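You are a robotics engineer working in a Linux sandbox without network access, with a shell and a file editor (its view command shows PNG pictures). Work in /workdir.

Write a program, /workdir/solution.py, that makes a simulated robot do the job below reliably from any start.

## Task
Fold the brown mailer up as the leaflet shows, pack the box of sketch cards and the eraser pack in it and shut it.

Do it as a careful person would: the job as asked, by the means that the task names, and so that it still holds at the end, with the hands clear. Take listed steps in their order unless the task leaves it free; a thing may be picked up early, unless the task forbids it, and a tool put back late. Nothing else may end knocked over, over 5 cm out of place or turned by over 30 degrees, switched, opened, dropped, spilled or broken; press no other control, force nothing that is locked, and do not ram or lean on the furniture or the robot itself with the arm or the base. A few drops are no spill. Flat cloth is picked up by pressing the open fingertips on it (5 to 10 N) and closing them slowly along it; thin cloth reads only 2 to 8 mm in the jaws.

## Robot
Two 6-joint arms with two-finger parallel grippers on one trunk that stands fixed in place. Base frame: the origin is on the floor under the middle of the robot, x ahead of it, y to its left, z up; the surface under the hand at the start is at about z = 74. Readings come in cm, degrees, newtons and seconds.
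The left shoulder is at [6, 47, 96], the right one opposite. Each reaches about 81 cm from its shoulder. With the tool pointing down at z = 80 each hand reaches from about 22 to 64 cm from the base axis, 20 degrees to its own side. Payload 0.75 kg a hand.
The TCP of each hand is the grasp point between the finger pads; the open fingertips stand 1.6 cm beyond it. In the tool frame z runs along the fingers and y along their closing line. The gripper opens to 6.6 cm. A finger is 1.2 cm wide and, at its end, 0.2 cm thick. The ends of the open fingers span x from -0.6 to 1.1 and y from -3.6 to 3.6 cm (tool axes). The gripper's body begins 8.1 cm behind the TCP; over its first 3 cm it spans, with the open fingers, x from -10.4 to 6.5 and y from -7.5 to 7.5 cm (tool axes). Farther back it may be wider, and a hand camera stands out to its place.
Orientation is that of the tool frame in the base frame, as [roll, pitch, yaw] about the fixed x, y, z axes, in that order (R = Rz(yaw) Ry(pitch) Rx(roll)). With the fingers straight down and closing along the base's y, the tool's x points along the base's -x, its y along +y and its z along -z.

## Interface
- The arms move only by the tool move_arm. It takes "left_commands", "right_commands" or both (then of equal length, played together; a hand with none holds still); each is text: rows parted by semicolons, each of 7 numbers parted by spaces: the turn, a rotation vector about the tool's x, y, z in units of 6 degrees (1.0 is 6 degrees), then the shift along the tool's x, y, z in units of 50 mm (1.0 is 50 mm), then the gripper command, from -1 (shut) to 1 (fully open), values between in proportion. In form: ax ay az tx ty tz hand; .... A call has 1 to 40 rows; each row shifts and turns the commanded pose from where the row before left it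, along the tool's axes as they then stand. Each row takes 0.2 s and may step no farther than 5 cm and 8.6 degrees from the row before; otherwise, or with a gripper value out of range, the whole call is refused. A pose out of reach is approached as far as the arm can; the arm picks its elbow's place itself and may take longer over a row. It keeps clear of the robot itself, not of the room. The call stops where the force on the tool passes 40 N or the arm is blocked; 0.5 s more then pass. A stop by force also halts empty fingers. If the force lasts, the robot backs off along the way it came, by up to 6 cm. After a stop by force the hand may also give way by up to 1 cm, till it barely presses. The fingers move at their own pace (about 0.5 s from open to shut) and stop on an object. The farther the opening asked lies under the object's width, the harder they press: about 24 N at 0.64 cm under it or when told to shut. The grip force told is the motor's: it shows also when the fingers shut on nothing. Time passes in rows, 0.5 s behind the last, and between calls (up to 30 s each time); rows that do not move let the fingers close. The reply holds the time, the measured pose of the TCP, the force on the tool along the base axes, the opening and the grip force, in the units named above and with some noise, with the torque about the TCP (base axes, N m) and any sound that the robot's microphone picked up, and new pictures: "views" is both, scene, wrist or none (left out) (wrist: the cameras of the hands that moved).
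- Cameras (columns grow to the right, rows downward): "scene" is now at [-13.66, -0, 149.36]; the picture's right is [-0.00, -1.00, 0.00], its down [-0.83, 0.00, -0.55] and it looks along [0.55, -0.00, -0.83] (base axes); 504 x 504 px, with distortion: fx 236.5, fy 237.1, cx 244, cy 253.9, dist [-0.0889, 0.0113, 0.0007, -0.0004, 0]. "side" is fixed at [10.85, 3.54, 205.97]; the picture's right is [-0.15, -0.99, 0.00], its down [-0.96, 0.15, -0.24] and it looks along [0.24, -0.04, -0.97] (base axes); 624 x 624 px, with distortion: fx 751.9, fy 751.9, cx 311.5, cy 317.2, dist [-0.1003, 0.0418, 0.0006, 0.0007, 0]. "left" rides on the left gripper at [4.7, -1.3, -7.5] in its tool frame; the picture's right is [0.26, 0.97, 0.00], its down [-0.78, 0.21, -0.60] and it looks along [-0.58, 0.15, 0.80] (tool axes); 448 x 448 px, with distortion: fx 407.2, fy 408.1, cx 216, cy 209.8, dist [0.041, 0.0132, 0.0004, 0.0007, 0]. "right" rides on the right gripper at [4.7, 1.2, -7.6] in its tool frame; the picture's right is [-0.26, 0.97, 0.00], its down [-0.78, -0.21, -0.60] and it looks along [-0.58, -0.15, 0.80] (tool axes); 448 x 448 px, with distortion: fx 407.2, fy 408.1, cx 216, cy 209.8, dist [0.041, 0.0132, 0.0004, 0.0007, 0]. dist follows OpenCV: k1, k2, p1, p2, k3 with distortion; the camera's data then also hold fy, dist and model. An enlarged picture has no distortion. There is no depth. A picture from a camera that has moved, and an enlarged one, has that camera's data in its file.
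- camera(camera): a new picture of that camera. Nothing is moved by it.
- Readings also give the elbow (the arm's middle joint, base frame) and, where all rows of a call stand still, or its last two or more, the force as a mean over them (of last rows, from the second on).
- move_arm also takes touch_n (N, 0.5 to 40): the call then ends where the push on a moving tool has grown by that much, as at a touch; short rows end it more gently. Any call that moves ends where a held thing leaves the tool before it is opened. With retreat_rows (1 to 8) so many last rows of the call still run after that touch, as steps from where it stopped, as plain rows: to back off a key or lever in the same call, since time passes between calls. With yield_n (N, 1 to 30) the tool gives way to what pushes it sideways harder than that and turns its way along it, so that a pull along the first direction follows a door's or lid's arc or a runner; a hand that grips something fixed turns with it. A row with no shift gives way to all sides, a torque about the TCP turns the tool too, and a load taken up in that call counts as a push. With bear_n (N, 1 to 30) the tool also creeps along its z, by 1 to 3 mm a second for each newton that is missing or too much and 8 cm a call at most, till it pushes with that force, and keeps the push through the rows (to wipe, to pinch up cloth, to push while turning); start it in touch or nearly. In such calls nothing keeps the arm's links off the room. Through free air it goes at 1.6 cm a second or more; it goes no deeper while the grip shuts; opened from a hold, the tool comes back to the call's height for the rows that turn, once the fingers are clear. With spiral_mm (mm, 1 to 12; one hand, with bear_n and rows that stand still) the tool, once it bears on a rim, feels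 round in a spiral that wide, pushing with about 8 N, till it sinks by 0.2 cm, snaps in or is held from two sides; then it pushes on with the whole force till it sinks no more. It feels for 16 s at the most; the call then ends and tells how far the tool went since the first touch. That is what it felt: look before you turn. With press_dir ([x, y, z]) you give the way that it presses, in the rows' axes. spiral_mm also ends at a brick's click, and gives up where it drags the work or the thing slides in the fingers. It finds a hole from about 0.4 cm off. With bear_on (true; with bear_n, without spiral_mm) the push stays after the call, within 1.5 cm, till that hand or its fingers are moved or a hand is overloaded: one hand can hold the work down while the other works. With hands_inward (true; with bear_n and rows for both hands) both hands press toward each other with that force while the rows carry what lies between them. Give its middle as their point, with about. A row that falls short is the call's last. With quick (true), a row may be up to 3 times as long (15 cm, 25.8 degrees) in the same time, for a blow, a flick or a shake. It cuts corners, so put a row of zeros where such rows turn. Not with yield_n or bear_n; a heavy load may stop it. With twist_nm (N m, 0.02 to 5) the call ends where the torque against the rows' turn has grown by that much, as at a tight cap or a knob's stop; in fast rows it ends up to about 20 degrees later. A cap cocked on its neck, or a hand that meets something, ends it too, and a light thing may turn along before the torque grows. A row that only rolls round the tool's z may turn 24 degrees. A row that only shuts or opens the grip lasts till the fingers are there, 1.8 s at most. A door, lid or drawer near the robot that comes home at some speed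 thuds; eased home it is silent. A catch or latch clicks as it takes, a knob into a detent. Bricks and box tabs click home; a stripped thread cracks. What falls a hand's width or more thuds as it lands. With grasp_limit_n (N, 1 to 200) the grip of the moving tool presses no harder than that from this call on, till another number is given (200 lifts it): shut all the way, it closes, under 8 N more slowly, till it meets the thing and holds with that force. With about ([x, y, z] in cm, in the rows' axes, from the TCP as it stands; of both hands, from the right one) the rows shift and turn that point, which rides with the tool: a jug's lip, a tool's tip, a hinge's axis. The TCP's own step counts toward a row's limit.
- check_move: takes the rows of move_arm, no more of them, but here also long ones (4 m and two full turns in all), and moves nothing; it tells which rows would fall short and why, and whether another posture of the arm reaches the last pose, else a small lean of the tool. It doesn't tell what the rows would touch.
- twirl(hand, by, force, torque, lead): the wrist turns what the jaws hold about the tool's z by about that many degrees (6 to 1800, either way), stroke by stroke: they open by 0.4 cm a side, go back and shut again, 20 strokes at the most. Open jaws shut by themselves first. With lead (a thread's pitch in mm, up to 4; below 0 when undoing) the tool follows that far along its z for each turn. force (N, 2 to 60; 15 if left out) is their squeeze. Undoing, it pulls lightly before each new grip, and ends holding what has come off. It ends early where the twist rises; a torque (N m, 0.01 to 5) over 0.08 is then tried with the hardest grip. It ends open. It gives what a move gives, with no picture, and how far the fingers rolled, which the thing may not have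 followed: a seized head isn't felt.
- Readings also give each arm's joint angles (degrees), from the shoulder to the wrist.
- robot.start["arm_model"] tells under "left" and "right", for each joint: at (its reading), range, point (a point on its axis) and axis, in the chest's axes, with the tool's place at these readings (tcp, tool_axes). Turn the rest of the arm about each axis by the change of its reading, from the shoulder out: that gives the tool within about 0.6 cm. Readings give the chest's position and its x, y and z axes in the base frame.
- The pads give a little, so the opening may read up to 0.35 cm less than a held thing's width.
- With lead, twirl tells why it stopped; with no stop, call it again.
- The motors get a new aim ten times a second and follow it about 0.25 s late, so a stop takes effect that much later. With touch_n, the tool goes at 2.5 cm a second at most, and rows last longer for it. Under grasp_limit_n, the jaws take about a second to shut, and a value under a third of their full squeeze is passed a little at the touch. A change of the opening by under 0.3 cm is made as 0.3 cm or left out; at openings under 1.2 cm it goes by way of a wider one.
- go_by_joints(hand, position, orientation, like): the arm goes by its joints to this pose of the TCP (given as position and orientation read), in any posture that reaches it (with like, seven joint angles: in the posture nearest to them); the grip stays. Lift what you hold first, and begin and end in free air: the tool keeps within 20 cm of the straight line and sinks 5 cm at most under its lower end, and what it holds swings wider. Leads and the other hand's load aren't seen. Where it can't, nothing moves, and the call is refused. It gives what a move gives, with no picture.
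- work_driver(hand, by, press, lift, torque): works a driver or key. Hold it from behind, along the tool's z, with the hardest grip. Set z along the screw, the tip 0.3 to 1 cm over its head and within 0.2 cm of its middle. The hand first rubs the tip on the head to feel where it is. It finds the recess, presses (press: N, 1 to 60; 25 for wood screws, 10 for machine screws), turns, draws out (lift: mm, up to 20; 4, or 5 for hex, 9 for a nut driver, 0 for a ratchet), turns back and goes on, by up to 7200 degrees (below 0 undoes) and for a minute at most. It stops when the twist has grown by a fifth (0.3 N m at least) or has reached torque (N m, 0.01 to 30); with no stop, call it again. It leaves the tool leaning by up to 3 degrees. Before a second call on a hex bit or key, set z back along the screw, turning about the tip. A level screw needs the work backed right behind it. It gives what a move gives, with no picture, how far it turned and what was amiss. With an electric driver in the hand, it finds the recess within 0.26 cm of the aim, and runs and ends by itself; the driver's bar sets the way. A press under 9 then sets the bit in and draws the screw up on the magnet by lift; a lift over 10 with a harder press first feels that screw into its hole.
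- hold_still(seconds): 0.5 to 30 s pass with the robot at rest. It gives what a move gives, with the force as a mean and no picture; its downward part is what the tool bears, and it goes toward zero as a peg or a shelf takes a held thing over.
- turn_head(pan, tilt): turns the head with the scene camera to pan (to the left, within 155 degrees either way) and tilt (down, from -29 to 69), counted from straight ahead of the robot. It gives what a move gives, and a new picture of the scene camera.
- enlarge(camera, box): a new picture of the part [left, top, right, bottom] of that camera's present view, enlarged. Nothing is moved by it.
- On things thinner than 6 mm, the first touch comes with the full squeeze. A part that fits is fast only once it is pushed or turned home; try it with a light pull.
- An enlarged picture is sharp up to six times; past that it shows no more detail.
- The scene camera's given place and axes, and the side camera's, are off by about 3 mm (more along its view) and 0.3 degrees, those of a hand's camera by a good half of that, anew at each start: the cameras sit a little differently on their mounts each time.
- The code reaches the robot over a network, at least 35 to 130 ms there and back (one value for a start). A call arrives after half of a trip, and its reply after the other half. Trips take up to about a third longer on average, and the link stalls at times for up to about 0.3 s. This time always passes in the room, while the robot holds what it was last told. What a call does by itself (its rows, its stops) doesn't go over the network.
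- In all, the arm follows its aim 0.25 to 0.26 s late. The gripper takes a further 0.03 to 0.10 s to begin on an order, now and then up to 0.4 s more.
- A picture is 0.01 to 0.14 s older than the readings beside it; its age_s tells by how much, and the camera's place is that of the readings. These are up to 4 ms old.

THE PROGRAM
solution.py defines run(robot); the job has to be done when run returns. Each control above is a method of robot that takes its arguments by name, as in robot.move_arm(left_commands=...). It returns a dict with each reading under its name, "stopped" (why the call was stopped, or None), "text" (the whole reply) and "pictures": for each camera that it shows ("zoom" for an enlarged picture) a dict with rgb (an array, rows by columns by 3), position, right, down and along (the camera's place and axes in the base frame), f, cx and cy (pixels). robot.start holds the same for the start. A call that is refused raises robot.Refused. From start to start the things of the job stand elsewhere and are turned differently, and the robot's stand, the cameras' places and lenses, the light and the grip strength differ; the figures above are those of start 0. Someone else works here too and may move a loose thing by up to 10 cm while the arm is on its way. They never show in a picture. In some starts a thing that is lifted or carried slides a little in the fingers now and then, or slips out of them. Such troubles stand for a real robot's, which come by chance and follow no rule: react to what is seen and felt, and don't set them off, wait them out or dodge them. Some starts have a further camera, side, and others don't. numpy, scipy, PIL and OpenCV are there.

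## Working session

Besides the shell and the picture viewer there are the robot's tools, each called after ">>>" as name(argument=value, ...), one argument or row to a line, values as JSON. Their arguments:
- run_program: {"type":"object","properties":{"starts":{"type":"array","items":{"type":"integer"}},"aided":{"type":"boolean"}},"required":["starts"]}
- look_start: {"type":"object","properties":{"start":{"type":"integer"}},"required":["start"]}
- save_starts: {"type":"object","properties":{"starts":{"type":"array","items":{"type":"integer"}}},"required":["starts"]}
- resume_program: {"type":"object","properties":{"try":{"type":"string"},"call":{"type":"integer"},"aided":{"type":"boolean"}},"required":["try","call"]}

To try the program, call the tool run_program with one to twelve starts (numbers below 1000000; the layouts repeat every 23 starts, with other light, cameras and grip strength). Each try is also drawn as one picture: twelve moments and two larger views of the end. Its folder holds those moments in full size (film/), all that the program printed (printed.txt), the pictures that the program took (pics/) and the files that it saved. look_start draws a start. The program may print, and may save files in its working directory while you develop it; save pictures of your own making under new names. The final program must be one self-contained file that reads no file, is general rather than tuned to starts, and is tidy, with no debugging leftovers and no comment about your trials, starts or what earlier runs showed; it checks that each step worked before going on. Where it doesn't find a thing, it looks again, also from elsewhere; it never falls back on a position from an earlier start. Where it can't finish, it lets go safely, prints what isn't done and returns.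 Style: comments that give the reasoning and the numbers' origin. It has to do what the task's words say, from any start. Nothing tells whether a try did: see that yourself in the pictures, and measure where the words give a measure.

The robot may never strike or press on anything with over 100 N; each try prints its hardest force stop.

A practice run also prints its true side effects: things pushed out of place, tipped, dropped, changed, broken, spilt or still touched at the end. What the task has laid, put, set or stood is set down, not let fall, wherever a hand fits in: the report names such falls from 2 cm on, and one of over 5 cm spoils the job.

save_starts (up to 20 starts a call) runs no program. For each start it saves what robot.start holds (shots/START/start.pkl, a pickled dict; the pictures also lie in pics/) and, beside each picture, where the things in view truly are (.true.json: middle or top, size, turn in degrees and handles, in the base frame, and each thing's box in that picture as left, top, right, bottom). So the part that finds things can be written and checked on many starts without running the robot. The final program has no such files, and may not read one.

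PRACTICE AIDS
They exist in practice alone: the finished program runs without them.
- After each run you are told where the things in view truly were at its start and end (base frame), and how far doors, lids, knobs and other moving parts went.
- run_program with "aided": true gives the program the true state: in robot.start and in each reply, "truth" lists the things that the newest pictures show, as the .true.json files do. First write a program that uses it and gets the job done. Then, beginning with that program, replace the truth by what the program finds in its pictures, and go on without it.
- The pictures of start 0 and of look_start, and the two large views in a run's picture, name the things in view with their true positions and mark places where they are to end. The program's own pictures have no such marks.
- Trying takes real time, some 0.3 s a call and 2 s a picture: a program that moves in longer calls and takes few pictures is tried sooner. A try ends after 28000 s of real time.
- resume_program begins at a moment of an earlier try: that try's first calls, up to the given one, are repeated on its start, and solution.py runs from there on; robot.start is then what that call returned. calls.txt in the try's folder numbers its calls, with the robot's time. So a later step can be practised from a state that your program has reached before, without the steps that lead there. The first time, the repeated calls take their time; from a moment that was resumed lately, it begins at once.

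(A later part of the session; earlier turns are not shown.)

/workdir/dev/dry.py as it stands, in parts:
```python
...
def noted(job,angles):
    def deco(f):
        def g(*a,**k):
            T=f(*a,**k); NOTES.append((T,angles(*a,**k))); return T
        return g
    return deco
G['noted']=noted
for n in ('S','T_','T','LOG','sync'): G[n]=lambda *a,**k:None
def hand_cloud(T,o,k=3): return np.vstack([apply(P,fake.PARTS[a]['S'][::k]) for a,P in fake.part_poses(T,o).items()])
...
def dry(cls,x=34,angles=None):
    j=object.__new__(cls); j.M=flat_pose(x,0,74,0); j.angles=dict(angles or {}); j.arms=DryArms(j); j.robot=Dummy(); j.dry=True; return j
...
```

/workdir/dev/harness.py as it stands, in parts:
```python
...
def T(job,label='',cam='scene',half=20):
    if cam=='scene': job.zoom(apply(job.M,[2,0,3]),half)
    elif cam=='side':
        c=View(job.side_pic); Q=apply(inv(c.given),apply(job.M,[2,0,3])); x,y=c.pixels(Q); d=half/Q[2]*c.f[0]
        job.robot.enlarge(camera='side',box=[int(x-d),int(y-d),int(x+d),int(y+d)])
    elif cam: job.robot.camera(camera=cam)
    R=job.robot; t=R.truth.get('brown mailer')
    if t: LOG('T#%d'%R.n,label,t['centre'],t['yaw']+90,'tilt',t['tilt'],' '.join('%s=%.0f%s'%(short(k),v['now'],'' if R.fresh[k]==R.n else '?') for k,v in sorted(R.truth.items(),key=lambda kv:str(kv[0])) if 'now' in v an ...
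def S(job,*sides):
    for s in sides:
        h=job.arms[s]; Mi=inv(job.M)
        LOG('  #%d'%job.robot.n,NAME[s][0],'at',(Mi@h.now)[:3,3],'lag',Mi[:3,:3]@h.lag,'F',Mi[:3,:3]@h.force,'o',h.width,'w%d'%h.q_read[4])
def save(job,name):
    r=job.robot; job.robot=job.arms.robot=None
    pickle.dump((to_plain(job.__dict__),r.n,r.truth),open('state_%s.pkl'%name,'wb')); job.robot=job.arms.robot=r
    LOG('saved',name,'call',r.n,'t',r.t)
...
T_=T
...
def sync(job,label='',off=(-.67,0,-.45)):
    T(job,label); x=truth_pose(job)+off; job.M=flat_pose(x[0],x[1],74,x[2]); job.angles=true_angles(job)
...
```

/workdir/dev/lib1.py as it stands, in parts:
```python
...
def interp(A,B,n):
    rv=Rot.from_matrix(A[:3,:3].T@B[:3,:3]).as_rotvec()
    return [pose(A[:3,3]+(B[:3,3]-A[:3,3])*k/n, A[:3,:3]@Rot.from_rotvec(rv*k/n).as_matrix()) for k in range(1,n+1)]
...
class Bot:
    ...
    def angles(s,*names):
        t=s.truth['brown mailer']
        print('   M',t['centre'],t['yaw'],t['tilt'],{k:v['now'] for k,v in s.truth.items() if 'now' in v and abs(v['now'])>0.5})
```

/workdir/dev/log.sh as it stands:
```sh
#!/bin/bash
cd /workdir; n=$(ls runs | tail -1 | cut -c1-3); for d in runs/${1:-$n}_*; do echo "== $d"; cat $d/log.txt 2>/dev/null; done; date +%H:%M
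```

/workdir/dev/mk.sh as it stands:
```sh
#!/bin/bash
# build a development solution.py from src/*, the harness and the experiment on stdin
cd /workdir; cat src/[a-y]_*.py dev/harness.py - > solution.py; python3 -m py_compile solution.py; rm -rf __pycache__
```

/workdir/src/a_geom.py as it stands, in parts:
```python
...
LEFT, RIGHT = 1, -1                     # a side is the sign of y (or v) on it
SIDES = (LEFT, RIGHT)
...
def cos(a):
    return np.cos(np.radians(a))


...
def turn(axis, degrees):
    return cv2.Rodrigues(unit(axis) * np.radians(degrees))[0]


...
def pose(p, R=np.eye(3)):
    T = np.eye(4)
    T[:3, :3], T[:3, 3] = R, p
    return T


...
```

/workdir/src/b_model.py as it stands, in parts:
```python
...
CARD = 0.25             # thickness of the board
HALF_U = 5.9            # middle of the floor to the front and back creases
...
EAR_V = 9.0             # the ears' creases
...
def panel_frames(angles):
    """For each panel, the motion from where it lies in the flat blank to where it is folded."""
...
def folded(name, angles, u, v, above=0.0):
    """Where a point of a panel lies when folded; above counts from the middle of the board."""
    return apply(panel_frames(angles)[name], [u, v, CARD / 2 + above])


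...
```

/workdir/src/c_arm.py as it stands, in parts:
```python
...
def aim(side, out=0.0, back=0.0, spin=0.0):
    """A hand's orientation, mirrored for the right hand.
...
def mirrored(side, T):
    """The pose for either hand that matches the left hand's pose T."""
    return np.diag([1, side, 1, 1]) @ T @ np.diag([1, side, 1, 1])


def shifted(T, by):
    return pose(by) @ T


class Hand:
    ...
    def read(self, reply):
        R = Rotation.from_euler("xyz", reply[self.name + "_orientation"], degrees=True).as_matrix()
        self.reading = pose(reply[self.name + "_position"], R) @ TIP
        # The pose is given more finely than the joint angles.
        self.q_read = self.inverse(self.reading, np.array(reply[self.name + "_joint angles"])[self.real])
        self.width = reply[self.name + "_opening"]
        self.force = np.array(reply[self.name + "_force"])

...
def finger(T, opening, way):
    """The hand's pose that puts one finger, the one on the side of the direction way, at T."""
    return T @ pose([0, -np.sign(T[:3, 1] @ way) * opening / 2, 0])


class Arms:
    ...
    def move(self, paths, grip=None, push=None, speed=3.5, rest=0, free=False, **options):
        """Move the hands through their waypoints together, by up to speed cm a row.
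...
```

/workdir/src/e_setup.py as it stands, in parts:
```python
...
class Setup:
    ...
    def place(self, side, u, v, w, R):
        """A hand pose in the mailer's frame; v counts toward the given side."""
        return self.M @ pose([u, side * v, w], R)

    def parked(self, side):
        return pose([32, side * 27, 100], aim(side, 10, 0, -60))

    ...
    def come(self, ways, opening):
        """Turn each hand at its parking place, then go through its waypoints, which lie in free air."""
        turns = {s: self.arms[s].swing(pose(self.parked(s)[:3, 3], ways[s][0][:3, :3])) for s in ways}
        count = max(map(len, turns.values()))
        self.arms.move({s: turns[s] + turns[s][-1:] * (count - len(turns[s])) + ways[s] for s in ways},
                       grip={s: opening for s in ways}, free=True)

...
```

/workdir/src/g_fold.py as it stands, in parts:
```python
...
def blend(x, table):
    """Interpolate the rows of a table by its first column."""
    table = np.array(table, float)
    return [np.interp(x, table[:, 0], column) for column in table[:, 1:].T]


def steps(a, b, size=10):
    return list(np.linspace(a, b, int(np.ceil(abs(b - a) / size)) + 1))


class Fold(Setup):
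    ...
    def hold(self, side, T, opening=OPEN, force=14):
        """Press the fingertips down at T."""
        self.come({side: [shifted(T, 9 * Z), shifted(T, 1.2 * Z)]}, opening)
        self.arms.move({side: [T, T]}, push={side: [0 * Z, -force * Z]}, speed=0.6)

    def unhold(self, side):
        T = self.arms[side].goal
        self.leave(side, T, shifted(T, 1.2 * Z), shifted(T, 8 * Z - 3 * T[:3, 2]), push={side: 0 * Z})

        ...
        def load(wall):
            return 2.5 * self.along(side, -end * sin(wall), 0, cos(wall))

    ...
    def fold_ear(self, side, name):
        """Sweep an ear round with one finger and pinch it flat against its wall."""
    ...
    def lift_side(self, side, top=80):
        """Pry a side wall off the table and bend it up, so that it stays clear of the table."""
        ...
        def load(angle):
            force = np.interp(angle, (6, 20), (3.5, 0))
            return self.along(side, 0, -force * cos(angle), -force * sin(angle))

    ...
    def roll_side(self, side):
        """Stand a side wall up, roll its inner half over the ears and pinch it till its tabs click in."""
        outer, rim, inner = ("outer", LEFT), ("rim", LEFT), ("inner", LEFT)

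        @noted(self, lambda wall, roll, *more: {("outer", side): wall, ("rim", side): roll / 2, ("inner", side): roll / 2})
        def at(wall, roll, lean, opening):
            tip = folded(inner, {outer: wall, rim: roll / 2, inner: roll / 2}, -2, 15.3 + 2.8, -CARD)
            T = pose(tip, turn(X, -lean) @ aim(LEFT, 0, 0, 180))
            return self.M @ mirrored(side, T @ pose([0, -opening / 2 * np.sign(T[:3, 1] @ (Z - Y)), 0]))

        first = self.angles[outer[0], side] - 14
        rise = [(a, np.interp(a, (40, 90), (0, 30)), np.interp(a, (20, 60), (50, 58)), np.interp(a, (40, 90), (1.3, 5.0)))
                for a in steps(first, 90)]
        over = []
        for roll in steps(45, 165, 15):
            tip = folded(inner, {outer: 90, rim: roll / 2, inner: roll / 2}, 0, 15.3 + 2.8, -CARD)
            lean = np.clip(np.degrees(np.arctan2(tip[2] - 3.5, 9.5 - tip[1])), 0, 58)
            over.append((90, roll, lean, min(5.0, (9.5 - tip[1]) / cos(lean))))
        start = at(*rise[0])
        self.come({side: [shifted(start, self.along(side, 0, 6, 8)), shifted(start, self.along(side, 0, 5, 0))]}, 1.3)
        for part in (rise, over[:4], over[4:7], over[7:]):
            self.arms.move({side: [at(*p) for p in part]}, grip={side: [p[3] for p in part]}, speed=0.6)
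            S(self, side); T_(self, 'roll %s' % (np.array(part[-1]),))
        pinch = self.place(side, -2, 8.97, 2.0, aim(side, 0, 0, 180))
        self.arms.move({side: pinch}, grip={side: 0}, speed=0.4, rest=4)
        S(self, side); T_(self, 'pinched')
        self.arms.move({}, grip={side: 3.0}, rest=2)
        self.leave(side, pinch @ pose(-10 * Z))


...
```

```bash
cd /workdir && python3 - <<'EOF'
s=open('src/g_fold.py').read()
s=s.replace('''            T = pose(tip, turn(X, -lean) @ aim(LEFT, 0, 0, 180))
            return self.M @ mirrored(side, T @ pose([0, -opening / 2 * np.sign(T[:3, 1] @ (Z - Y)), 0]))
''','''            T = pose(tip, aim(LEFT, lean, 0, np.interp(lean, (15, 58), (-180, -145))))
            return self.M @ mirrored(side, finger(T, opening, Z - Y))
''')
open('src/g_fold.py','w').write(s)
EOF
dev/dry.py <<'EOF'
A={'front':88,'back':88,**{(n,s):92 for n in('front ear','back ear') for s in SIDES},('outer',-1):90,('rim',-1):90,('inner',-1):90}
for x in (38,41.2):
  print(x)
  j=dry(Fold,x,A)
  j.hold(RIGHT,j.place(RIGHT,-1.7,3.6,CARD,aim(RIGHT,20,-8,90)),0); print(j.arms[-1].q_goal.astype(int))
  j.angles['outer',LEFT]=33; j.roll_side(LEFT)
EOF
dev/mk.sh <<'EOF'
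def run(robot):
    j=load(robot,Fold,'031','e1')
    j.hold(RIGHT,j.place(RIGHT,-1.7,3.6,CARD,aim(RIGHT,20,-8,90)),0)
    j.lift_side(LEFT); sync(j,'lifted'); save(j,'l1')
    if j.angles['outer',LEFT]<20: return
    j.roll_side(LEFT); j.unhold(RIGHT)
    sync(j,'rolled'); save(j,'r1')
EOF
```

```text
38
hold:661 [6] r:Rmr/f=-0.0@2 r:Inr/f=-0.0@2
[ 52  39  94  12  25 133]
come:557 [27] l:limit6=-41.4@25
roll_side:823 [33] l:limit6=-41.1@0 l:Inl/f=-0.6@10 r:Rmr/f=-0.0@8 r:Inr/f=-0.0@8
roll_side:823 [10] l:limit6=-26.8@0 r:Rmr/f=-0.0@0 r:Inr/f=-0.0@0
roll_side:823 [9] l:limit6=4.0@0 r:Rmr/f=-0.0@0 r:Inr/f=-0.0@0 HH/rail/cam=2.3@8
roll_side:823 [3] r:Rmr/f=-0.0@0 r:Inr/f=-0.0@0 HH/rail/cam=1.5@2
roll_side:826 [7] l:Oul/f=-0.3@2 l:Rml/f=-0.2@2 r:Rmr/f=-0.0@0 r:Inr/f=-0.0@0 HH/rail/cam=1.7@0 l:Inl/f=-0.6@2 l:FEl/f=-0.2@2
roll_side:828 [4] l:Inl/f=-0.1@0 r:Rmr/f=-0.0@0 r:Inr/f=-0.0@0 HH/rail/cam=1.8@0
41.2
hold:661 [6] r:Rmr/f=-0.0@2 r:Inr/f=-0.0@2
[ 49  42  89  13  28 130]
come:557 [27] l:limit6=-35.4@25
roll_side:823 [33] l:limit6=-35.1@0 l:Inl/f=-0.6@10 r:Rmr/f=-0.0@8 r:Inr/f=-0.0@8
roll_side:823 [10] l:limit6=-21.5@0 r:Rmr/f=-0.0@0 r:Inr/f=-0.0@0
roll_side:823 [9] l:limit6=6.9@0 r:Rmr/f=-0.0@0 r:Inr/f=-0.0@0 HH/rail/cam=2.3@8
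roll_side:823 [3] r:Rmr/f=-0.0@0 r:Inr/f=-0.0@0 HH/rail/cam=1.5@2
roll_side:826 [7] l:Oul/f=-0.3@2 l:Rml/f=-0.2@2 r:Rmr/f=-0.0@0 r:Inr/f=-0.0@0 HH/rail/cam=1.7@0 l:Inl/f=-0.6@2 l:FEl/f=-0.2@2
roll_side:828 [4] l:Inl/f=-0.1@0 r:Rmr/f=-0.0@0 r:Inr/f=-0.0@0 HH/rail/cam=1.8@0
```

```bash
cd /workdir && python3 - <<'EOF'
s=open('src/g_fold.py').read()
a=s.index("        @noted(self, lambda wall, roll, *more)"); b=s.index("        start = at(*rise[0])")
s=s[:a]+'''        def touch(wall, roll):
            return folded(inner, {outer: wall, rim: roll / 2, inner: roll / 2}, -2, 15.3 + 2.4, -CARD)

        def twist(lean):
            return np.interp(lean, (18, 42), (0, 36))

        @noted(self, lambda wall, roll, *more: {("outer", side): wall, ("rim", side): roll / 2, ("inner", side): roll / 2})
        def at(wall, roll, lean, opening):
            T = pose(touch(wall, roll), aim(LEFT, lean, 0, twist(lean) - 180))
            return self.M @ mirrored(side, finger(T, opening, Z - Y))

        first = self.angles[outer[0], side] - 22
        rise = [(a, np.interp(a, (40, 90), (0, 30)), 42, np.interp(a, (50, 90), (1.3, 5.0))) for a in steps(first, 90)]
        over = []
        for roll in steps(45, 165, 15):
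            _, v, w = touch(90, roll)
            span = np.interp(roll, (45, 80), (10.8, 9.5)) - v
            lean = np.clip(np.degrees(np.arctan2(w - 4.2, span)), 0, 42)
            over.append((90, roll, lean, span / cos(lean) / cos(twist(lean))))
'''+s[b:]
open('src/g_fold.py','w').write(s)
EOF
dev/dry.py <<'EOF'
A={'front':88,'back':88,**{(n,s):92 for n in('front ear','back ear') for s in SIDES}}
for x in (38,41.2):
  print(x)
  j=dry(Fold,x,A)
  j.hold(RIGHT,j.place(RIGHT,-1.7,3.6,CARD,aim(RIGHT,20,-8,90)),0); print(j.arms[-1].q_goal.astype(int))
  j.angles['outer',LEFT]=33; j.roll_side(LEFT)
EOF
```

```text
38
[ 52  39  94  12  25 133]
come:557 [27] l:limit6=-41.4@25
roll_side:823 [33] l:limit6=-41.1@0 l:Inl/f=-0.6@10
roll_side:823 [10] l:limit6=-26.8@0
roll_side:823 [9] l:limit6=4.0@0 HH/rail/cam=2.3@8
roll_side:823 [3] HH/rail/cam=1.5@2
roll_side:826 [7] l:Oul/f=-0.3@2 l:Rml/f=-0.2@2 HH/rail/cam=1.7@0 l:Inl/f=-0.6@2 l:FEl/f=-0.2@2
roll_side:828 [4] l:Inl/f=-0.1@0 HH/rail/cam=1.8@0
41.2
[ 49  42  89  13  28 130]
come:557 [27] l:limit6=-35.4@25
roll_side:823 [33] l:limit6=-35.1@0 l:Inl/f=-0.6@10
roll_side:823 [10] l:limit6=-21.5@0
roll_side:823 [9] l:limit6=6.9@0 HH/rail/cam=2.3@8
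roll_side:823 [3] HH/rail/cam=1.5@2
roll_side:826 [7] l:Oul/f=-0.3@2 l:Rml/f=-0.2@2 HH/rail/cam=1.7@0 l:Inl/f=-0.6@2 l:FEl/f=-0.2@2
roll_side:828 [4] l:Inl/f=-0.1@0 HH/rail/cam=1.8@0Traceback (most recent call last):
  File "<stdin>", line 2, in <module>
ValueError: substring not found
```

```bash
cd /workdir && python3 - <<'EOF'
s=open('src/g_fold.py').read()
a=s.index("        @noted(self, lambda wall, roll, *more:"); b=s.index("        start = at(*rise[0])")
s=s[:a]+'''        def touch(wall, roll):
            return folded(inner, {outer: wall, rim: roll / 2, inner: roll / 2}, -2, 15.3 + 2.4, -CARD)

        def twist(lean):
            return np.interp(lean, (18, 42), (0, 36))

        @noted(self, lambda wall, roll, *more: {("outer", side): wall, ("rim", side): roll / 2, ("inner", side): roll / 2})
        def at(wall, roll, lean, opening):
            T = pose(touch(wall, roll), aim(LEFT, lean, 0, twist(lean) - 180))
            return self.M @ mirrored(side, finger(T, opening, Z - Y))

        first = self.angles[outer[0], side] - 22
        rise = [(a, np.interp(a, (40, 90), (0, 30)), 42, np.interp(a, (50, 90), (1.3, 5.0))) for a in steps(first, 90)]
        over = []
        for roll in steps(45, 165, 15):
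            _, v, w = touch(90, roll)
            span = np.interp(roll, (45, 80), (10.8, 9.5)) - v
            lean = np.clip(np.degrees(np.arctan2(w - 4.2, span)), 0, 42)
            over.append((90, roll, lean, span / cos(lean) / cos(twist(lean))))
'''+s[b:]
open('src/g_fold.py','w').write(s)
EOF
dev/dry.py <<'EOF'
A={'front':88,'back':88,**{(n,s):92 for n in('front ear','back ear') for s in SIDES}}
for x in (38,41.2):
  print(x)
  j=dry(Fold,x,A)
  j.hold(RIGHT,j.place(RIGHT,-1.7,3.6,CARD,aim(RIGHT,20,-8,90)),0); print(j.arms[-1].q_goal.astype(int))
  j.angles['outer',LEFT]=33; j.roll_side(LEFT)
EOF
```

```text
38
[ 52  39  94  12  25 133]
come:557 [25] l:limit6=-26.2@23
roll_side:828 [33] l:limit6=-25.7@0 l:Inl/f=-0.7@16
roll_side:828 [10] l:limit6=3.2@3
roll_side:828 [10] HH/rail/cam=1.6@9
roll_side:828 [2] HH/rail/cam=1.4@0
roll_side:831 [8] l:Oul/f=0.0@0 l:Rml/f=0.1@0 HH/rail/cam=1.7@0 l:FEl/f=-0.2@4
roll_side:833 [4] HH/rail/cam=1.8@0
41.2
[ 49  42  89  13  28 130]
come:557 [25] l:limit6=-19.9@23
roll_side:828 [33] l:limit6=-19.4@0 l:Inl/f=-0.7@16
roll_side:828 [10] l:limit6=7.9@3
roll_side:828 [10] HH/rail/cam=1.6@9
roll_side:828 [2] HH/rail/cam=1.4@0
roll_side:831 [8] l:Oul/f=0.0@0 l:Rml/f=0.1@0 HH/rail/cam=1.7@0 l:FEl/f=-0.2@4
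roll_side:833 [4] HH/rail/cam=1.8@0
```

```bash
cd /workdir && python3 - <<'EOF'
s=open('src/g_fold.py').read()
s=s.replace('''        def twist(lean):
            return np.interp(lean, (18, 42), (0, 36))

''','')
s=s.replace("def at(wall, roll, lean, opening):","def at(wall, roll, lean, opening, twist):").replace("twist(lean) - 180","twist - 180")
s=s.replace("rise = [(a, np.interp(a, (40, 90), (0, 30)), 42, np.interp(a, (50, 90), (1.3, 5.0))) for a in steps(first, 90)]",
"rise = [(a, *blend(a, ((40, 0, 50, 1.3, 85), (90, 30, 42, 5.0, 45)))) for a in steps(first, 90)]")
s=s.replace("            over.append((90, roll, lean, span / cos(lean) / cos(twist(lean))))","            twist = np.interp(lean, (15, 42), (0, 40))\n            over.append((90, roll, lean, span / cos(lean) / cos(twist), twist))")
open('src/g_fold.py','w').write(s)
EOF
dev/dry.py <<'EOF'
A={'front':88,'back':88,**{(n,s):92 for n in('front ear','back ear') for s in SIDES}}
for x in (38,41.2):
  print(x)
  j=dry(Fold,x,A)
  j.hold(RIGHT,j.place(RIGHT,-1.7,3.6,CARD,aim(RIGHT,20,-8,90)),0); print(j.arms[-1].q_goal.astype(int))
  j.angles['outer',LEFT]=33; j.roll_side(LEFT)
EOF
dev/mk.sh <<'EOF'
def run(robot):
    j=load(robot,Fold,'031','e1')
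    j.hold(RIGHT,j.place(RIGHT,-1.7,3.6,CARD,aim(RIGHT,20,-8,90)),0)
    j.lift_side(LEFT); sync(j,'lifted'); save(j,'l1')
    if j.angles['outer',LEFT]<20: return
    j.roll_side(LEFT); j.unhold(RIGHT)
    sync(j,'rolled'); save(j,'r1')
EOF
```

```text
38
[ 52  39  94  12  25 133]
roll_side:826 [33] l:Inl/f=-0.7@14
roll_side:826 [10] l:limit6=6.9@3
roll_side:826 [11] HH/rail/cam=1.6@10
roll_side:826 [2] HH/rail/cam=1.4@0
roll_side:829 [8] l:Oul/f=0.0@0 l:Rml/f=0.1@0 HH/rail/cam=1.7@0 l:FEl/f=-0.2@4
roll_side:831 [4] HH/rail/cam=1.8@0
41.2
[ 49  42  89  13  28 130]
roll_side:826 [33] l:Inl/f=-0.7@14
roll_side:826 [11] HH/rail/cam=1.6@10
roll_side:826 [2] HH/rail/cam=1.4@0
roll_side:829 [8] l:Oul/f=0.0@0 l:Rml/f=0.1@0 HH/rail/cam=1.7@0 l:FEl/f=-0.2@4
roll_side:831 [4] HH/rail/cam=1.8@0
```

>>> resume_program(
  try="031_start2",
  call=149,
  aided=true,
)

```text
start 2: the program ran to its end; ended at 464 s after 31 calls; force stops 0; side effects: none; picture: runs/032_start2/film.png
truly, at the start (base frame, cm): brown mailer middle [36.1, 1.2, 74.1], turned -97.0 degrees; box of sketch cards middle [46.7, -21.0, 74.9], turned 114.0 degrees; brown mailer inside top [36.5, 1.1, 74.3], turned -97.0 degrees; eraser pack middle [49.8, 29.0, 74.9], turned 160.0 degrees; brown mailer right wall top middle [34.3, -13.7, 74.1], turned to 0.0 degrees (shut 90.0, open 0.0); brown mailer right outer wall middle [34.7, -10.7, 74.1], turned to -0.0 degrees (shut 90.0, open 0.0); brown mailer right inner wall middle [34.0, -16.6, 74.1], turned to 0.0 degrees (shut 90.0, open 0.0); brown mailer right front ear middle [26.3, -9.3, 74.1], turned to -0.0 degrees (shut 90.0, open 0.0); brown mailer right back ear middle [43.1, -11.3, 74.1], turned to 0.0 degrees (shut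 90.0, open 0.0); brown mailer left front ear middle [29.1, 13.7, 74.1], turned to -0.0 degrees (shut 90.0, open 0.0); brown mailer left outer wall middle [37.5, 13.1, 74.1], turned to -0.0 degrees (shut 90.0, open 0.0); brown mailer left wall top middle [37.9, 16.1, 74.1], turned to 0.0 degrees (shut 90.0, open 0.0); brown mailer front wall middle [27.6, 2.2, 74.1], turned to 0.0 degrees (shut 90.0, open 0.0); brown mailer left inner wall middle [38.2, 19.0, 74.1], turned to 0.0 degrees (shut 90.0, open 0.0); brown mailer back wall middle [44.6, 0.2, 74.1], turned to -0.0 degrees (shut 90.0, open 0.0); brown mailer right lid wing middle [51.9, -10.9, 74.1], turned to 0.0 degrees (shut 90.0, open 0.0)
truly, at the end (base frame, cm): brown mailer middle [42.2, -0.3, 74.1], turned -92.0 degrees; box of sketch cards middle [42.7, -41.8, 74.9], turned 87.0 degrees; brown mailer inside top [42.6, -0.3, 74.3], turned -92.0 degrees; eraser pack middle [28.0, 29.7, 74.9], turned 161.0 degrees; brown mailer left inner wall middle [42.5, 10.3, 80.6], turned to 55.2 degrees (shut 90.0, open 0.0); brown mailer left wall top middle [42.6, 12.3, 78.7], turned to 35.2 degrees (shut 90.0, open 0.0); brown mailer right lid wing middle [49.6, -10.6, 85.2], turned to 0.0 degrees (shut 90.0, open 0.0); brown mailer left lid wing middle [50.1, 9.7, 85.2], turned to 0.0 degrees (shut 90.0, open 0.0); brown mailer right inner wall middle [41.8, -18.2, 74.2], turned to -0.0 degrees (shut 90.0, open 0.0); brown mailer left front ear middle [38.7, 9.0, 77.1], turned to 87.3 degrees (shut 90.0, open 0.0); brown mailer right front ear middle [38.2, -9.1, 77.1], turned to 90.7 degrees (shut 90.0, open 0.0); brown mailer right wall top middle [41.8, -15.2, 74.2], turned to 0.2 degrees (shut 90.0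, open 0.0); brown mailer left outer wall middle [42.5, 10.7, 76.3], turned to 52.4 degrees (shut 90.0, open 0.0); board clip middle [45.8, 44.5, 77.9], turned -90.0 degrees; brown mailer right outer wall middle [41.9, -12.2, 74.2], turned to 0.2 degrees (shut 90.0, open 0.0); brown mailer right back ear middle [45.7, -9.2, 77.1], turned to 92.2 degrees (shut 90.0, open 0.0)
truly, parts that move: brown mailer right wall top turns from 90 (shut) to 0 (open) degrees: 0 at the start, 0 to 0.2 on the way, 0.2 at the end; brown mailer right outer wall turns from 90 (shut) to 0 (open) degrees: -0 at the start, -0 to 0.2 on the way, 0.2 at the end; brown mailer right inner wall turns from 90 (shut) to 0 (open) degrees: 0 at the start, 0 to 0 on the way, -0 at the end; brown mailer right front ear turns from 90 (shut) to 0 (open) degrees: -0 at the start, -1.2 to 172 on the way, 90.7 at the end; brown mailer right back ear turns from 90 (shut) to 0 (open) degrees: 0 at the start, -8.4 to 172 on the way, 92.2 at the end; brown mailer left front ear turns from 90 (shut) to 0 (open) degrees: -0 at the start, -0 to 172 on the way, 87.3 at the end; brown mailer left outer wall turns from 90 (shut) to 0 (open) degrees: -0 at the start, -0 to 93.1 on the way, 52.4 at the end; brown mailer left wall top turns from 90 (shut) to 0 (open) degrees: 0 at the start, 0 to 63.6 on the way, 35.2 at the end
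```

```bash
cd /workdir && dev/log.sh
```

```text
== runs/032_start2
  #155 l at [-0.14 18.37  0.39] lag [ 0.14 -0.09 -0.03] F [-4.14  8.39  4.  ] o 4.26 w40
T#156 touch [42.2, -0.3, 74.1] -1.0 tilt 0 BEr=92 BEl=92 FEr=91 FEl=92 back=80 front=80 lid=1?
  #157 l at [ 0.01 18.27  2.1 ] lag [-0.01 -0.14  0.19] F [ 1.3   3.44 -3.7 ] o 4.21 w41
T#158 pried [42.2, -0.3, 74.1] -1.0 tilt 0 BEr=92 BEl=92 FEr=91 FEl=92 Inl=4 Oul=6 Rml=4 back=80 front=80 lid=1?
  #159 l at [ 0.17 17.1   5.67] lag [-0.17 -0.82  0.31] F [ 3.68  0.7  -1.2 ] o 4.16 w39
T#160 pried [42.2, -0.3, 74.1] -2.0 tilt 0 BEr=92 BEl=92 FEr=91 FEl=92 Inl=12 Oul=16 Rml=13 back=80 front=80 lid=1?
  #161 l at [0.23 9.52 9.23] lag [-0.23 -0.57  0.11] F [-5.16  5.56  1.2 ] o 4.14 w48
T#162 pried [42.2, -0.3, 74.1] -2.0 tilt 0 BEr=92 BEl=92 FEr=91 FEl=92 Inl=6 Oul=73 Rml=7 back=80 front=80 lid=1?
T#165 lifted [42.2, -0.3, 74.1] -2.0 tilt 0 BEr=92 BEl=92 FEr=91 FEl=92 Inl=2? Oul=34 Rml=2? back=80 front=80 lid=1
saved l1 call 165 t 431.8
  #167 l at [-3.26 10.07  7.01] lag [-0.5  -0.6   0.11] F [-4.17  5.06  1.9 ] o 5.06 w35
T#168 roll [90. 30. 42.  5. 45.] [42.2, -0.3, 74.1] -2.0 tilt 0 BEr=92 BEl=101 FEr=91 FEl=101 Inl=7 Oul=92 Rml=9 back=80 front=80 lid=1?
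  #169 l at [-2.33  8.33  5.48] lag [-0.59 -0.36 -0.28] F [-2.5   6.02  3.9 ] o 4.09 w33
T#170 roll [90.   90.   32.97  4.08 26.62] [42.2, -0.3, 74.1] -2.0 tilt 0 BEr=92 BEl=108 FEr=91 FEl=107 Inl=11 Oul=93 Rml=58 back=80 front=80 lid=1?
  #171 l at [-1.35  8.1   5.25] lag [-0.65  0.07 -1.05] F [-4.84  7.04 11.1 ] o 2.51 w60
T#172 roll [ 90.   135.     0.07   2.67   0.  ] [42.2, -0.3, 74.1] -2.0 tilt 0 BEr=92 BEl=102 FEr=91 FEl=102 Inl=43 Oul=92 Rml=64 back=80 front=80 lid=1?
  #173 l at [-1.36  8.44  4.54] lag [-0.64  0.21 -1.24] F [-2.34  1.02 14.  ] o 1.77 w59
T#174 roll [ 90.   165.     0.     1.71   0.  ] [42.2, -0.3, 74.1] -2.0 tilt 0 BEr=92 BEl=95 FEr=91 FEl=95 Inl=83 Oul=91 Rml=58 back=80 front=80 lid=1?
  #175 l at [-1.31  8.68  4.33] lag [-0.69  0.29 -2.33] F [-6.17  4.9  28.8 ] o 1.31 w58
T#176 pinched [42.2, -0.3, 74.1] -2.0 tilt 0 BEr=92 BEl=93 FEr=91 FEl=93 Inl=104 Oul=91 Rml=55 back=80 front=80 lid=1?
T#180 rolled [42.2, -0.3, 74.1] -2.0 tilt 0 BEr=92 BEl=87? FEr=91 FEl=87 Inl=55 Oul=52 Rml=35 back=81? front=81? lid=1?
saved r1 call 180 t 464.3
05:06
```

```bash
cd /workdir && cat > /tmp/exp.py <<'EOF'
def over(self,name,peak,sw=25,top=-50):
    end, ear = (1 if name == "back" else -1), (name + " ear", LEFT)
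    bend=lambda wall: np.interp(wall,(85,120,160),(0,top*.6,top))
    @noted(self, lambda side,wall: {name: wall, (ear[0], 1): bend(wall),(ear[0], -1): bend(wall)})
    def at(side,wall):
        F = panel_frames({name: wall, ear: bend(wall)})[ear]
        R = turn(Z, -end * sw) @ np.array([[end, 0, 0], [0, 0, -1], [0, end, 0]])
        return self.M @ mirrored(side, F @ pose([end * (HALF_U + 3.7), EAR_V + 1.3, CARD / 2], R))
    w0=self.angles[name]
    self.come({s:[shifted(at(s,w0)@pose(-7*Z),5*Z),at(s,w0)@pose(-6*Z),at(s,w0)] for s in SIDES},3.5)
    self.arms.move({},grip={s:0 for s in SIDES},rest=2); S(self,*SIDES); T_(self,'pinched')
    for a,b in ((w0,120),(120,145),(145,peak)):
        self.arms.move({s:[at(s,w) for w in steps(a,b)] for s in SIDES},push={s:[-np.interp(w,(85,110,150),(0,3,6))*Z for w in steps(a,b)] for s in SIDES},speed=.6)
        S(self,*SIDES); T_(self,'over %d'%b)
    self.robot.hold_still(seconds=14); T_(self,'held')
    self.arms.move({s:[at(s,w) for w in steps(peak,92)] for s in SIDES},push={s:[-np.interp(w,(85,110,150),(0,3,6))*Z for w in steps(peak,92)] for s in SIDES},speed=.6)
    S(self,*SIDES); T_(self,'back')
    self.arms.move({},grip={s:3.5 for s in SIDES},rest=2)
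    self.arms.move({s:[at(s,92)@pose(-7*Z),pose(self.parked(s)[:3,3],at(s,92)[:3,:3])] for s in SIDES})
EOF
(cat /tmp/exp.py; cat <<'EOF'
for sw in (25,32):
  print(sw)
  j=dry(Fold,41.2,{'front':83,'back':81}); over(j,'front',165,sw)
EOF
) | dev/dry.py
```

```text
25
come:557 [35] l:table/d405=-1.2@34 r:table/d405=-1.2@34
over:11 [4] l:table/d405=-1.2@0 r:table/d405=-1.2@0 l:FEl/f=-0.0@2 r:FEr/f=-0.0@2Traceback (most recent call last):
  File "/workdir/dev/dry.py", line 75, in <module>
    exec(sys.stdin.read())
    ~~~~^^^^^^^^^^^^^^^^^^
  File "<string>", line 22, in <module>
  File "<string>", line 11, in over
  File "<string>", line 875, in S
TypeError: %d format: a real number is required, not function
```

```bash
cd /workdir && sed -i "s/^for n in ('S','T_','T','LOG','sync'): G\[n\]=lambda \*a,\*\*k:None/for n in ('S','T_','T','LOG','sync'): globals()[n]=G[n]=lambda *a,**k:None/" dev/dry.py && (cat /tmp/exp.py; cat <<'EOF'
for sw,top in ((33,-35),(33,-50),(33,-65)):
  print(sw,top)
  j=dry(Fold,41.2,{'front':83,'back':81}); over(j,'front',165,sw,top)
  j=dry(Fold,41.2,{'front':83,'back':81}); over(j,'back',165,sw,top)
EOF
) | dev/dry.py
```

```text
33 -35
over:11 [4] l:FEl/f=-0.0@2 r:FEr/f=-0.0@2
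over:13 [13] l:FEl/f=-0.2@2 r:FEr/f=-0.2@2
over:13 [7] l:FEl/f=-0.0@0 r:FEr/f=-0.0@0
over:13 [7] l:FEl/f=-0.2@4 r:FEr/f=-0.2@4 l:Inl/rail=0.6@6 l:BEl/cam=0.9@6 l:Wgl/cam=0.5@6 r:Inr/rail=0.6@6 r:BEr/cam=0.9@6 r:Wgr/cam=0.5@6
over:16 [24] l:Inl/rail=0.6@0 l:FEl/f=-0.2@10 l:BEl/cam=0.9@0 l:Wgl/cam=0.5@0 r:Inr/rail=0.6@0 r:FEr/f=-0.2@10 r:BEr/cam=0.9@0 r:Wgr/cam=0.5@0
over:11 [4] l:BEl/f=-0.0@2 r:BEr/f=-0.0@2
over:13 [13] l:BEl/f=-0.2@2 r:BEr/f=-0.2@2
over:13 [7] l:BEl/f=-0.0@2 r:BEr/f=-0.0@2
over:13 [7] l:BEl/f=-0.2@4 r:BEr/f=-0.2@4 l:Inl/rail=0.6@6 l:FEl/cam=0.8@6 r:Inr/rail=0.6@6 r:FEr/cam=0.8@6
over:16 [24] l:Inl/rail=0.6@0 l:FEl/cam=0.8@0 l:BEl/f=-0.2@10 r:Inr/rail=0.6@0 r:FEr/cam=0.8@0 r:BEr/f=-0.2@10
33 -50
over:11 [4] l:FEl/f=-0.0@2 r:FEr/f=-0.0@2
over:13 [13] l:FEl/f=-0.2@2 r:FEr/f=-0.2@2
over:13 [7] l:FEl/f=-0.0@0 r:FEr/f=-0.0@0
over:13 [7] l:FEl/f=-0.2@4 r:FEr/f=-0.2@4 l:Wgl/cam=0.4@6 r:Wgr/cam=0.4@6
over:16 [24] l:FEl/f=-0.2@10 l:Wgl/cam=0.4@0 r:FEr/f=-0.2@10 r:Wgr/cam=0.4@0
over:11 [4] l:BEl/f=-0.0@2 r:BEr/f=-0.0@2
over:13 [13] l:BEl/f=-0.2@2 r:BEr/f=-0.2@2
over:13 [7] l:BEl/f=-0.0@6 r:BEr/f=-0.0@6
over:13 [7] l:BEl/f=-0.2@4 r:BEr/f=-0.2@4 l:pitch=11.2@6 r:pitch=11.2@6
over:16 [24] l:pitch=11.2@0 r:pitch=11.2@0 l:BEl/f=-0.2@10 r:BEr/f=-0.2@10 l:jump=-25.3@1 r:jump=-25.3@1
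33 -65
over:11 [4] l:FEl/f=-0.0@2 r:FEr/f=-0.0@2
over:13 [13] l:FEl/f=-0.2@2 r:FEr/f=-0.2@2
over:13 [10] l:FEl/f=-0.1@2 r:FEr/f=-0.1@2
over:13 [7] l:FEl/f=-0.1@4 r:FEr/f=-0.1@4 l:limit6=-13.0@6 r:limit6=-13.1@6 l:lid/cam=0.8@6 l:Wgl/cam=0.3@6 r:lid/cam=0.8@6 r:Wgr/cam=0.3@6
over:16 [24] l:limit6=-13.0@0 r:limit6=-13.1@0 l:lid/cam=0.8@0 l:FEl/f=-0.1@12 l:Wgl/cam=0.3@0 r:lid/cam=0.8@0 r:FEr/f=-0.1@12 r:Wgr/cam=0.3@0
over:11 [4] l:BEl/f=-0.0@2 r:BEr/f=-0.0@2
over:13 [16] l:BEl/f=-0.2@2 r:BEr/f=-0.2@2
over:13 [10] l:BEl/f=-0.1@2 r:BEr/f=-0.1@2
over:13 [7] l:BEl/f=-0.1@4 r:BEr/f=-0.1@4 l:pitch=14.7@6 r:pitch=14.7@6
over:16 [24] l:pitch=14.7@0 r:pitch=14.7@0 l:BEl/f=-0.1@12 r:BEr/f=-0.1@12
```

```bash
cd /workdir && (cat /tmp/exp.py; cat <<'EOF'
def run(robot):
    j=load(robot,Fold,'030','f2')
    over(j,'front',166,33,-45)
    sync(j,'after front')
    over(j,'back',164,33,-42)
    sync(j,'after back'); save(j,'f3')
EOF
) | dev/mk.sh
```

```text
(no output)
```

>>> resume_program(
  try="030_start2",
  call=112,
  aided=true,
)

```text
start 2: the program ran to its end; ended at 363 s after 32 calls; force stops 0; side effects: none; picture: runs/033_start2/film.png
truly, at the start (base frame, cm): brown mailer middle [36.1, 1.2, 74.1], turned -97.0 degrees; box of sketch cards middle [46.7, -21.0, 74.9], turned 114.0 degrees; brown mailer inside top [36.5, 1.1, 74.3], turned -97.0 degrees; eraser pack middle [49.8, 29.0, 74.9], turned 160.0 degrees; brown mailer right wall top middle [34.3, -13.7, 74.1], turned to 0.0 degrees (shut 90.0, open 0.0); brown mailer right outer wall middle [34.7, -10.7, 74.1], turned to -0.0 degrees (shut 90.0, open 0.0); brown mailer right inner wall middle [34.0, -16.6, 74.1], turned to 0.0 degrees (shut 90.0, open 0.0); brown mailer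 right front ear middle [26.3, -9.3, 74.1], turned to -0.0 degrees (shut 90.0, open 0.0); brown mailer right back ear middle [43.1, -11.3, 74.1], turned to 0.0 degrees (shut 90.0, open 0.0); brown mailer left front ear middle [29.1, 13.7, 74.1], turned to -0.0 degrees (shut 90.0, open 0.0); brown mailer left outer wall middle [37.5, 13.1, 74.1], turned to -0.0 degrees (shut 90.0, open 0.0); brown mailer left wall top middle [37.9, 16.1, 74.1], turned to 0.0 degrees (shut 90.0, open 0.0); brown mailer front wall middle [27.6, 2.2, 74.1], turned to 0.0 degrees (shut 90.0, open 0.0); brown mailer left inner wall middle [38.2, 19.0, 74.1], turned to 0.0 degrees (shut 90.0, open 0.0); brown mailer back wall middle [44.6, 0.2, 74.1], turned to -0.0 degrees (shut 90.0, open 0.0); brown mailer right lid wing middle [51.9, -10.9, 74.1], turned to 0.0 degrees (shut 90.0, open 0.0)
truly, at the end (base frame, cm): brown mailer middle [41.6, -0.2, 74.1], turned -91.0 degrees; box of sketch cards middle [42.7, -41.8, 74.9], turned 87.0 degrees; brown mailer inside top [42.0, -0.2, 74.3], turned -91.0 degrees; eraser pack middle [28.0, 29.7, 74.9], turned 161.0 degrees; brown mailer right lid wing middle [47.2, -10.4, 85.3], turned to 0.0 degrees (shut 90.0, open 0.0); brown mailer left lid wing middle [47.7, 9.9, 85.3], turned to 0.0 degrees (shut 90.0, open 0.0); brown mailer right front ear middle [34.8, -11.5, 76.7], turned to -16.4 degrees (shut 90.0, open 0.0); brown mailer left front ear middle [35.3, 11.5, 76.7], turned to -15.8 degrees (shut 90.0, open 0.0); brown mailer right inner wall middle [41.2, -18.1, 74.2], turned to -0.0 degrees (shut 90.0, open 0.0); brown mailer left inner wall middle [41.9, 17.8, 74.2], turned to -0.0 degrees (shut 90.0, open 0.0); board clip middle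 [45.8, 44.5, 77.9], turned -90.0 degrees; brown mailer right wall top middle [41.2, -15.1, 74.2], turned to 0.2 degrees (shut 90.0, open 0.0); brown mailer left wall top middle [41.9, 14.8, 74.2], turned to 0.3 degrees (shut 90.0, open 0.0); brown mailer right outer wall middle [41.3, -12.1, 74.2], turned to 0.3 degrees (shut 90.0, open 0.0); brown mailer left outer wall middle [41.8, 11.8, 74.2], turned to 0.5 degrees (shut 90.0, open 0.0); brown mailer tuck flap middle [47.4, -0.3, 93.2], turned to 0.0 degrees (shut 90.0, open 0.0)
truly, parts that move: brown mailer right wall top turns from 90 (shut) to 0 (open) degrees: 0 at the start, 0 to 0.2 on the way, 0.2 at the end; brown mailer right outer wall turns from 90 (shut) to 0 (open) degrees: -0 at the start, -0 to 0.4 on the way, 0.3 at the end; brown mailer right inner wall turns from 90 (shut) to 0 (open) degrees: 0 at the start, 0 to 0 on the way, -0 at the end; brown mailer right front ear turns from 90 (shut) to 0 (open) degrees: -0 at the start, -50 to 0.3 on the way, -16.4 at the end; brown mailer right back ear turns from 90 (shut) to 0 (open) degrees: 0 at the start, -45.8 to 0 on the way, -16.3 at the end; brown mailer left front ear turns from 90 (shut) to 0 (open) degrees: -0 at the start, -50 to 0.9 on the way, -15.8 at the end; brown mailer left outer wall turns from 90 (shut) to 0 (open) degrees: -0 at the start, -0 to 0.7 on the way, 0.5 at the end; brown mailer left wall top turns from 90 (shut) to 0 (open) degrees: 0 at the start, 0 to 0.3 on the way, 0.3 at the end
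```

```bash
cd /workdir && dev/log.sh
```

```text
== runs/033_start2
  #114 l at [-6.27 10.12  3.79] lag [-0.06  0.18  0.01] F [-1.24  1.27  2.4 ] o 0.21 w44
  #114 r at [ -6.4  -10.19   3.71] lag [ 0.07 -0.11  0.09] F [-3.74 -2.21  3.6 ] o 0.21 w41
T#115 pinched [41.9, -0.2, 74.2] -2.0 tilt 0 BEr=-8 BEl=3 Oul=1 back=81? front=83
  #116 l at [-4.72  9.98  3.56] lag [0.16 0.18 0.07] F [-0.52  0.79  0.5 ] o 0.21 w35
  #116 r at [ -4.75 -10.07   3.54] lag [ 0.18 -0.09  0.08] F [-1.11  0.27  0.2 ] o 0.21 w31
T#117 over 120 [41.7, -0.2, 74.1] -1.0 tilt 0 BEr=-8 BEl=3 FEr=-26 FEl=-26 Oul=1 back=81? front=120
  #118 l at [-3.55  9.88  2.75] lag [0.22 0.14 0.15] F [-3.69 -0.3   6.2 ] o 0.21 w43
  #118 r at [-3.61 -9.96  2.75] lag [ 0.28 -0.06  0.15] F [-2.5  -0.17  7.8 ] o 0.21 w39
T#119 over 145 [41.6, -0.2, 74.1] -1.0 tilt 0 BEr=-8 BEl=3 FEr=-37 FEl=-37 Oul=1 back=81? front=146
  #120 l at [-3.25  9.65  2.43] lag [ 0.71  0.27 -0.52] F [-11.08   6.39  18.3 ] o 0.32 w63
  #120 r at [-3.29 -9.71  2.44] lag [ 0.75 -0.21 -0.53] F [-10.62  -6.7   20.4 ] o 0.32 w57
T#121 over 166 [41.6, -0.2, 74.1] -1.0 tilt 0 BEr=-8 BEl=3 FEr=-50 FEl=-50 Oul=1 back=81? front=155
T#123 held [41.6, -0.2, 74.1] -1.0 tilt 0 BEr=-8 BEl=3 FEr=-50 FEl=-50 Oul=1 back=81? front=155
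  #124 l at [-6.26  9.95  3.77] lag [0.36 0.35 0.06] F [ 1.18 -2.97  2.  ] o 0.21 w44
  #124 r at [ -6.19 -10.15   3.72] lag [ 0.3  -0.15  0.1 ] F [1.25 5.24 0.9 ] o 0.21 w41
T#125 back [41.6, -0.2, 74.2] -1.0 tilt 0 BEr=-8 BEl=3 FEr=-5 FEl=-5 Oul=1 back=81? front=92
T#128 after front [41.7, -0.2, 74.1] -1.0 tilt 0 BEr=-8? BEl=3? FEr=-16 FEl=-16 Oul=1 back=81? front=92?
  #130 l at [ 6.21 10.12  3.52] lag [0.26 0.18 0.26] F [-4.97  2.67  1.4 ] o 0.21 w55
  #130 r at [  6.34 -10.32   3.42] lag [0.13 0.02 0.37] F [-3.16 -1.78  1.7 ] o 0.21 w51
T#131 pinched [41.6, -0.2, 74.2] -1.0 tilt 0 FEr=-16? FEl=-16 Oul=1 back=81 front=92?
  #132 l at [4.19 9.99 3.27] lag [0.34 0.19 0.34] F [ 4.91 -4.08 -0.2 ] o 0.21 w46
  #132 r at [  4.39 -10.19   3.33] lag [0.14 0.02 0.27] F [ 3.79  4.2  -0.1 ] o 0.21 w42
T#133 over 120 [41.3, -0.2, 74.1] -1.0 tilt 0 BEr=-25 BEl=-26 FEr=-16? FEl=-16 Oul=1 back=120 front=92?
  #134 l at [2.92 9.89 2.56] lag [0.38 0.17 0.31] F [ 4.21 -4.19  0.1 ] o 0.21 w29
  #134 r at [  3.13 -10.05   2.75] lag [ 0.17 -0.    0.12] F [4.68 4.92 1.2 ] o 0.21 w25
T#135 over 145 [41.2, -0.2, 74.1] -1.0 tilt 0 BEr=-35 BEl=-36 FEr=-16 FEl=-16 Oul=1 back=120? front=92?
  #136 l at [2.74 9.72 2.37] lag [-0.16  0.25 -0.39] F [ 5.5  -3.76  4.6 ] o 0.39 w19
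  #136 r at [ 2.92 -9.9   2.61] lag [-0.34 -0.07 -0.63] F [1.66 1.64 9.2 ] o 0.37 w17
T#137 over 164 [41.2, -0.2, 74.1] -1.0 tilt 0 BEr=-46 BEl=-46 FEr=-16 FEl=-16 Oul=1 back=120? front=92?
T#139 held [41.1, -0.2, 74.1] -1.0 tilt 0 BEr=-45 BEl=-46 FEr=-16 FEl=-16 Oul=1 back=120? front=92?
  #140 l at [ 5.76 10.19  3.58] lag [0.12 0.11 0.25] F [-4.34  1.39  1.  ] o 0.21 w53
  #140 r at [  5.72 -10.3    3.56] lag [0.16 0.   0.26] F [-3.48 -0.69  2.5 ] o 0.21 w48
T#141 back [41.6, -0.2, 74.2] -1.0 tilt 1 BEr=-6 BEl=-6 FEr=-16? FEl=-16 Oul=1 back=91 front=92?
T#144 after back [41.6, -0.2, 74.1] -1.0 tilt 0 BEr=-16? BEl=-16? FEr=-16 FEl=-16 back=90? front=92?
saved f3 call 144 t 363.2
05:10
```

```bash
cd /workdir && dev/mk.sh <<'EOF'
def run(robot):
    j=load(robot,Fold,'033','f3')
    for s in SIDES:
        j.hold(-s,j.place(-s,-1.7,3.0,CARD,aim(-s,20,-8,90)),0)
        j.fold_ear(s,'front');j.fold_ear(s,'back'); j.unhold(-s)
        sync(j,'ears')
    save(j,'e1')
    for s in SIDES:
        j.hold(-s,j.place(-s,-1.7,3.4,CARD,aim(-s,20,-8,90)),0)
        j.lift_side(s); sync(j,'lifted'); save(j,'l%d'%s)
        if j.angles['outer',s]<20: return
        j.roll_side(s); j.unhold(-s)
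        sync(j,'rolled'); save(j,'r%d'%s)
        if j.angles['outer',s]<80: return
EOF
```

```text
(no output)
```

>>> resume_program(
  try="033_start2",
  call=144,
  aided=true,
)

```text
start 2: the program ran to its end; ended at 512 s after 53 calls; force stops 0; side effects: mailer is still touched; picture: runs/034_start2/film.png
truly, at the start (base frame, cm): brown mailer middle [36.1, 1.2, 74.1], turned -97.0 degrees; box of sketch cards middle [46.7, -21.0, 74.9], turned 114.0 degrees; brown mailer inside top [36.5, 1.1, 74.3], turned -97.0 degrees; eraser pack middle [49.8, 29.0, 74.9], turned 160.0 degrees; brown mailer right wall top middle [34.3, -13.7, 74.1], turned to 0.0 degrees (shut 90.0, open 0.0); brown mailer right outer wall middle [34.7, -10.7, 74.1], turned to -0.0 degrees (shut 90.0, open 0.0); brown mailer right inner wall middle [34.0, -16.6, 74.1], turned to 0.0 degrees (shut 90.0, open 0.0); brown mailer right front ear middle [26.3, -9.3, 74.1], turned to -0.0 degrees (shut 90.0, open 0.0); brown mailer right back ear middle [43.1, -11.3, 74.1], turned to 0.0 degrees (shut 90.0, open 0.0); brown mailer left front ear middle [29.1, 13.7, 74.1], turned to -0.0 degrees (shut 90.0, open 0.0); brown mailer left outer wall middle [37.5, 13.1, 74.1], turned to -0.0 degrees (shut 90.0, open 0.0); brown mailer left wall top middle [37.9, 16.1, 74.1], turned to 0.0 degrees (shut 90.0, open 0.0); brown mailer front wall middle [27.6, 2.2, 74.1], turned to 0.0 degrees (shut 90.0, open 0.0); brown mailer left inner wall middle [38.2, 19.0, 74.1], turned to 0.0 degrees (shut 90.0, open 0.0); brown mailer back wall middle [44.6, 0.2, 74.1], turned to -0.0 degrees (shut 90.0, open 0.0); brown mailer right lid wing middle [51.9, -10.9, 74.1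], turned to 0.0 degrees (shut 90.0, open 0.0)
truly, at the end (base frame, cm): brown mailer middle [42.2, -0.4, 74.1], turned -92.0 degrees; box of sketch cards middle [42.7, -41.8, 74.9], turned 87.0 degrees; brown mailer inside top [42.6, -0.4, 74.3], turned -92.0 degrees; eraser pack middle [28.0, 29.7, 74.9], turned 161.0 degrees; brown mailer right front ear middle [38.4, -9.1, 76.8], turned to 92.9 degrees (shut 90.0, open 0.0); brown mailer front wall middle [36.1, -0.2, 76.8], turned to 87.5 degrees (shut 90.0, open 0.0); brown mailer right back ear middle [45.2, -9.3, 76.8], turned to 94.7 degrees (shut 90.0, open 0.0); brown mailer right outer wall middle [41.7, -12.4, 74.2], turned to 0.3 degrees (shut 90.0, open 0.0); brown mailer back wall middle [48.2, -0.6, 76.8], turned to 87.7 degrees (shut 90.0, open 0.0); brown mailer right wall top middle [41.6, -15.4, 74.2], turned to 0.2 degrees (shut 90.0, open 0.0); brown mailer lid middle [48.5, -0.6, 85.2], turned to 0.1 degrees (shut 90.0, open 0.0); brown mailer left front ear middle [39.1, 8.6, 76.8], turned to 92.1 degrees (shut 90.0, open 0.0); brown mailer right inner wall middle [41.5, -18.3, 74.2], turned to -0.0 degrees (shut 90.0, open 0.0); brown mailer right lid wing middle [48.1, -10.8, 85.3], turned to 0.0 degrees (shut 90.0, open 0.0); brown mailer left back ear middle [45.9, 8.2, 76.8], turned to 96.1 degrees (shut 90.0, open 0.0); brown mailer left outer wall middle [42.6, 11.6, 74.2], turned to 0.0 degrees (shut 90.0, open 0.0)
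truly, parts that move: brown mailer right wall top turns from 90 (shut) to 0 (open) degrees: 0 at the start, 0 to 0.2 on the way, 0.2 at the end; brown mailer right outer wall turns from 90 (shut) to 0 (open) degrees: -0 at the start, -0 to 0.4 on the way, 0.3 at the end; brown mailer right inner wall turns from 90 (shut) to 0 (open) degrees: 0 at the start, 0 to 0 on the way, -0 at the end; brown mailer right front ear turns from 90 (shut) to 0 (open) degrees: -0 at the start, -50 to 172 on the way, 92.9 at the end; brown mailer right back ear turns from 90 (shut) to 0 (open) degrees: 0 at the start, -45.8 to 172 on the way, 94.7 at the end; brown mailer left front ear turns from 90 (shut) to 0 (open) degrees: -0 at the start, -50 to 172 on the way, 92.1 at the end; brown mailer left outer wall turns from 90 (shut) to 0 (open) degrees: -0 at the start, -0 to 4.7 on the way, 0 at the end; brown mailer left wall top turns from 90 (shut) to 0 (open) degrees: 0 at the start, -0.1 to 3.7 on the way, -0.1 at the end
```

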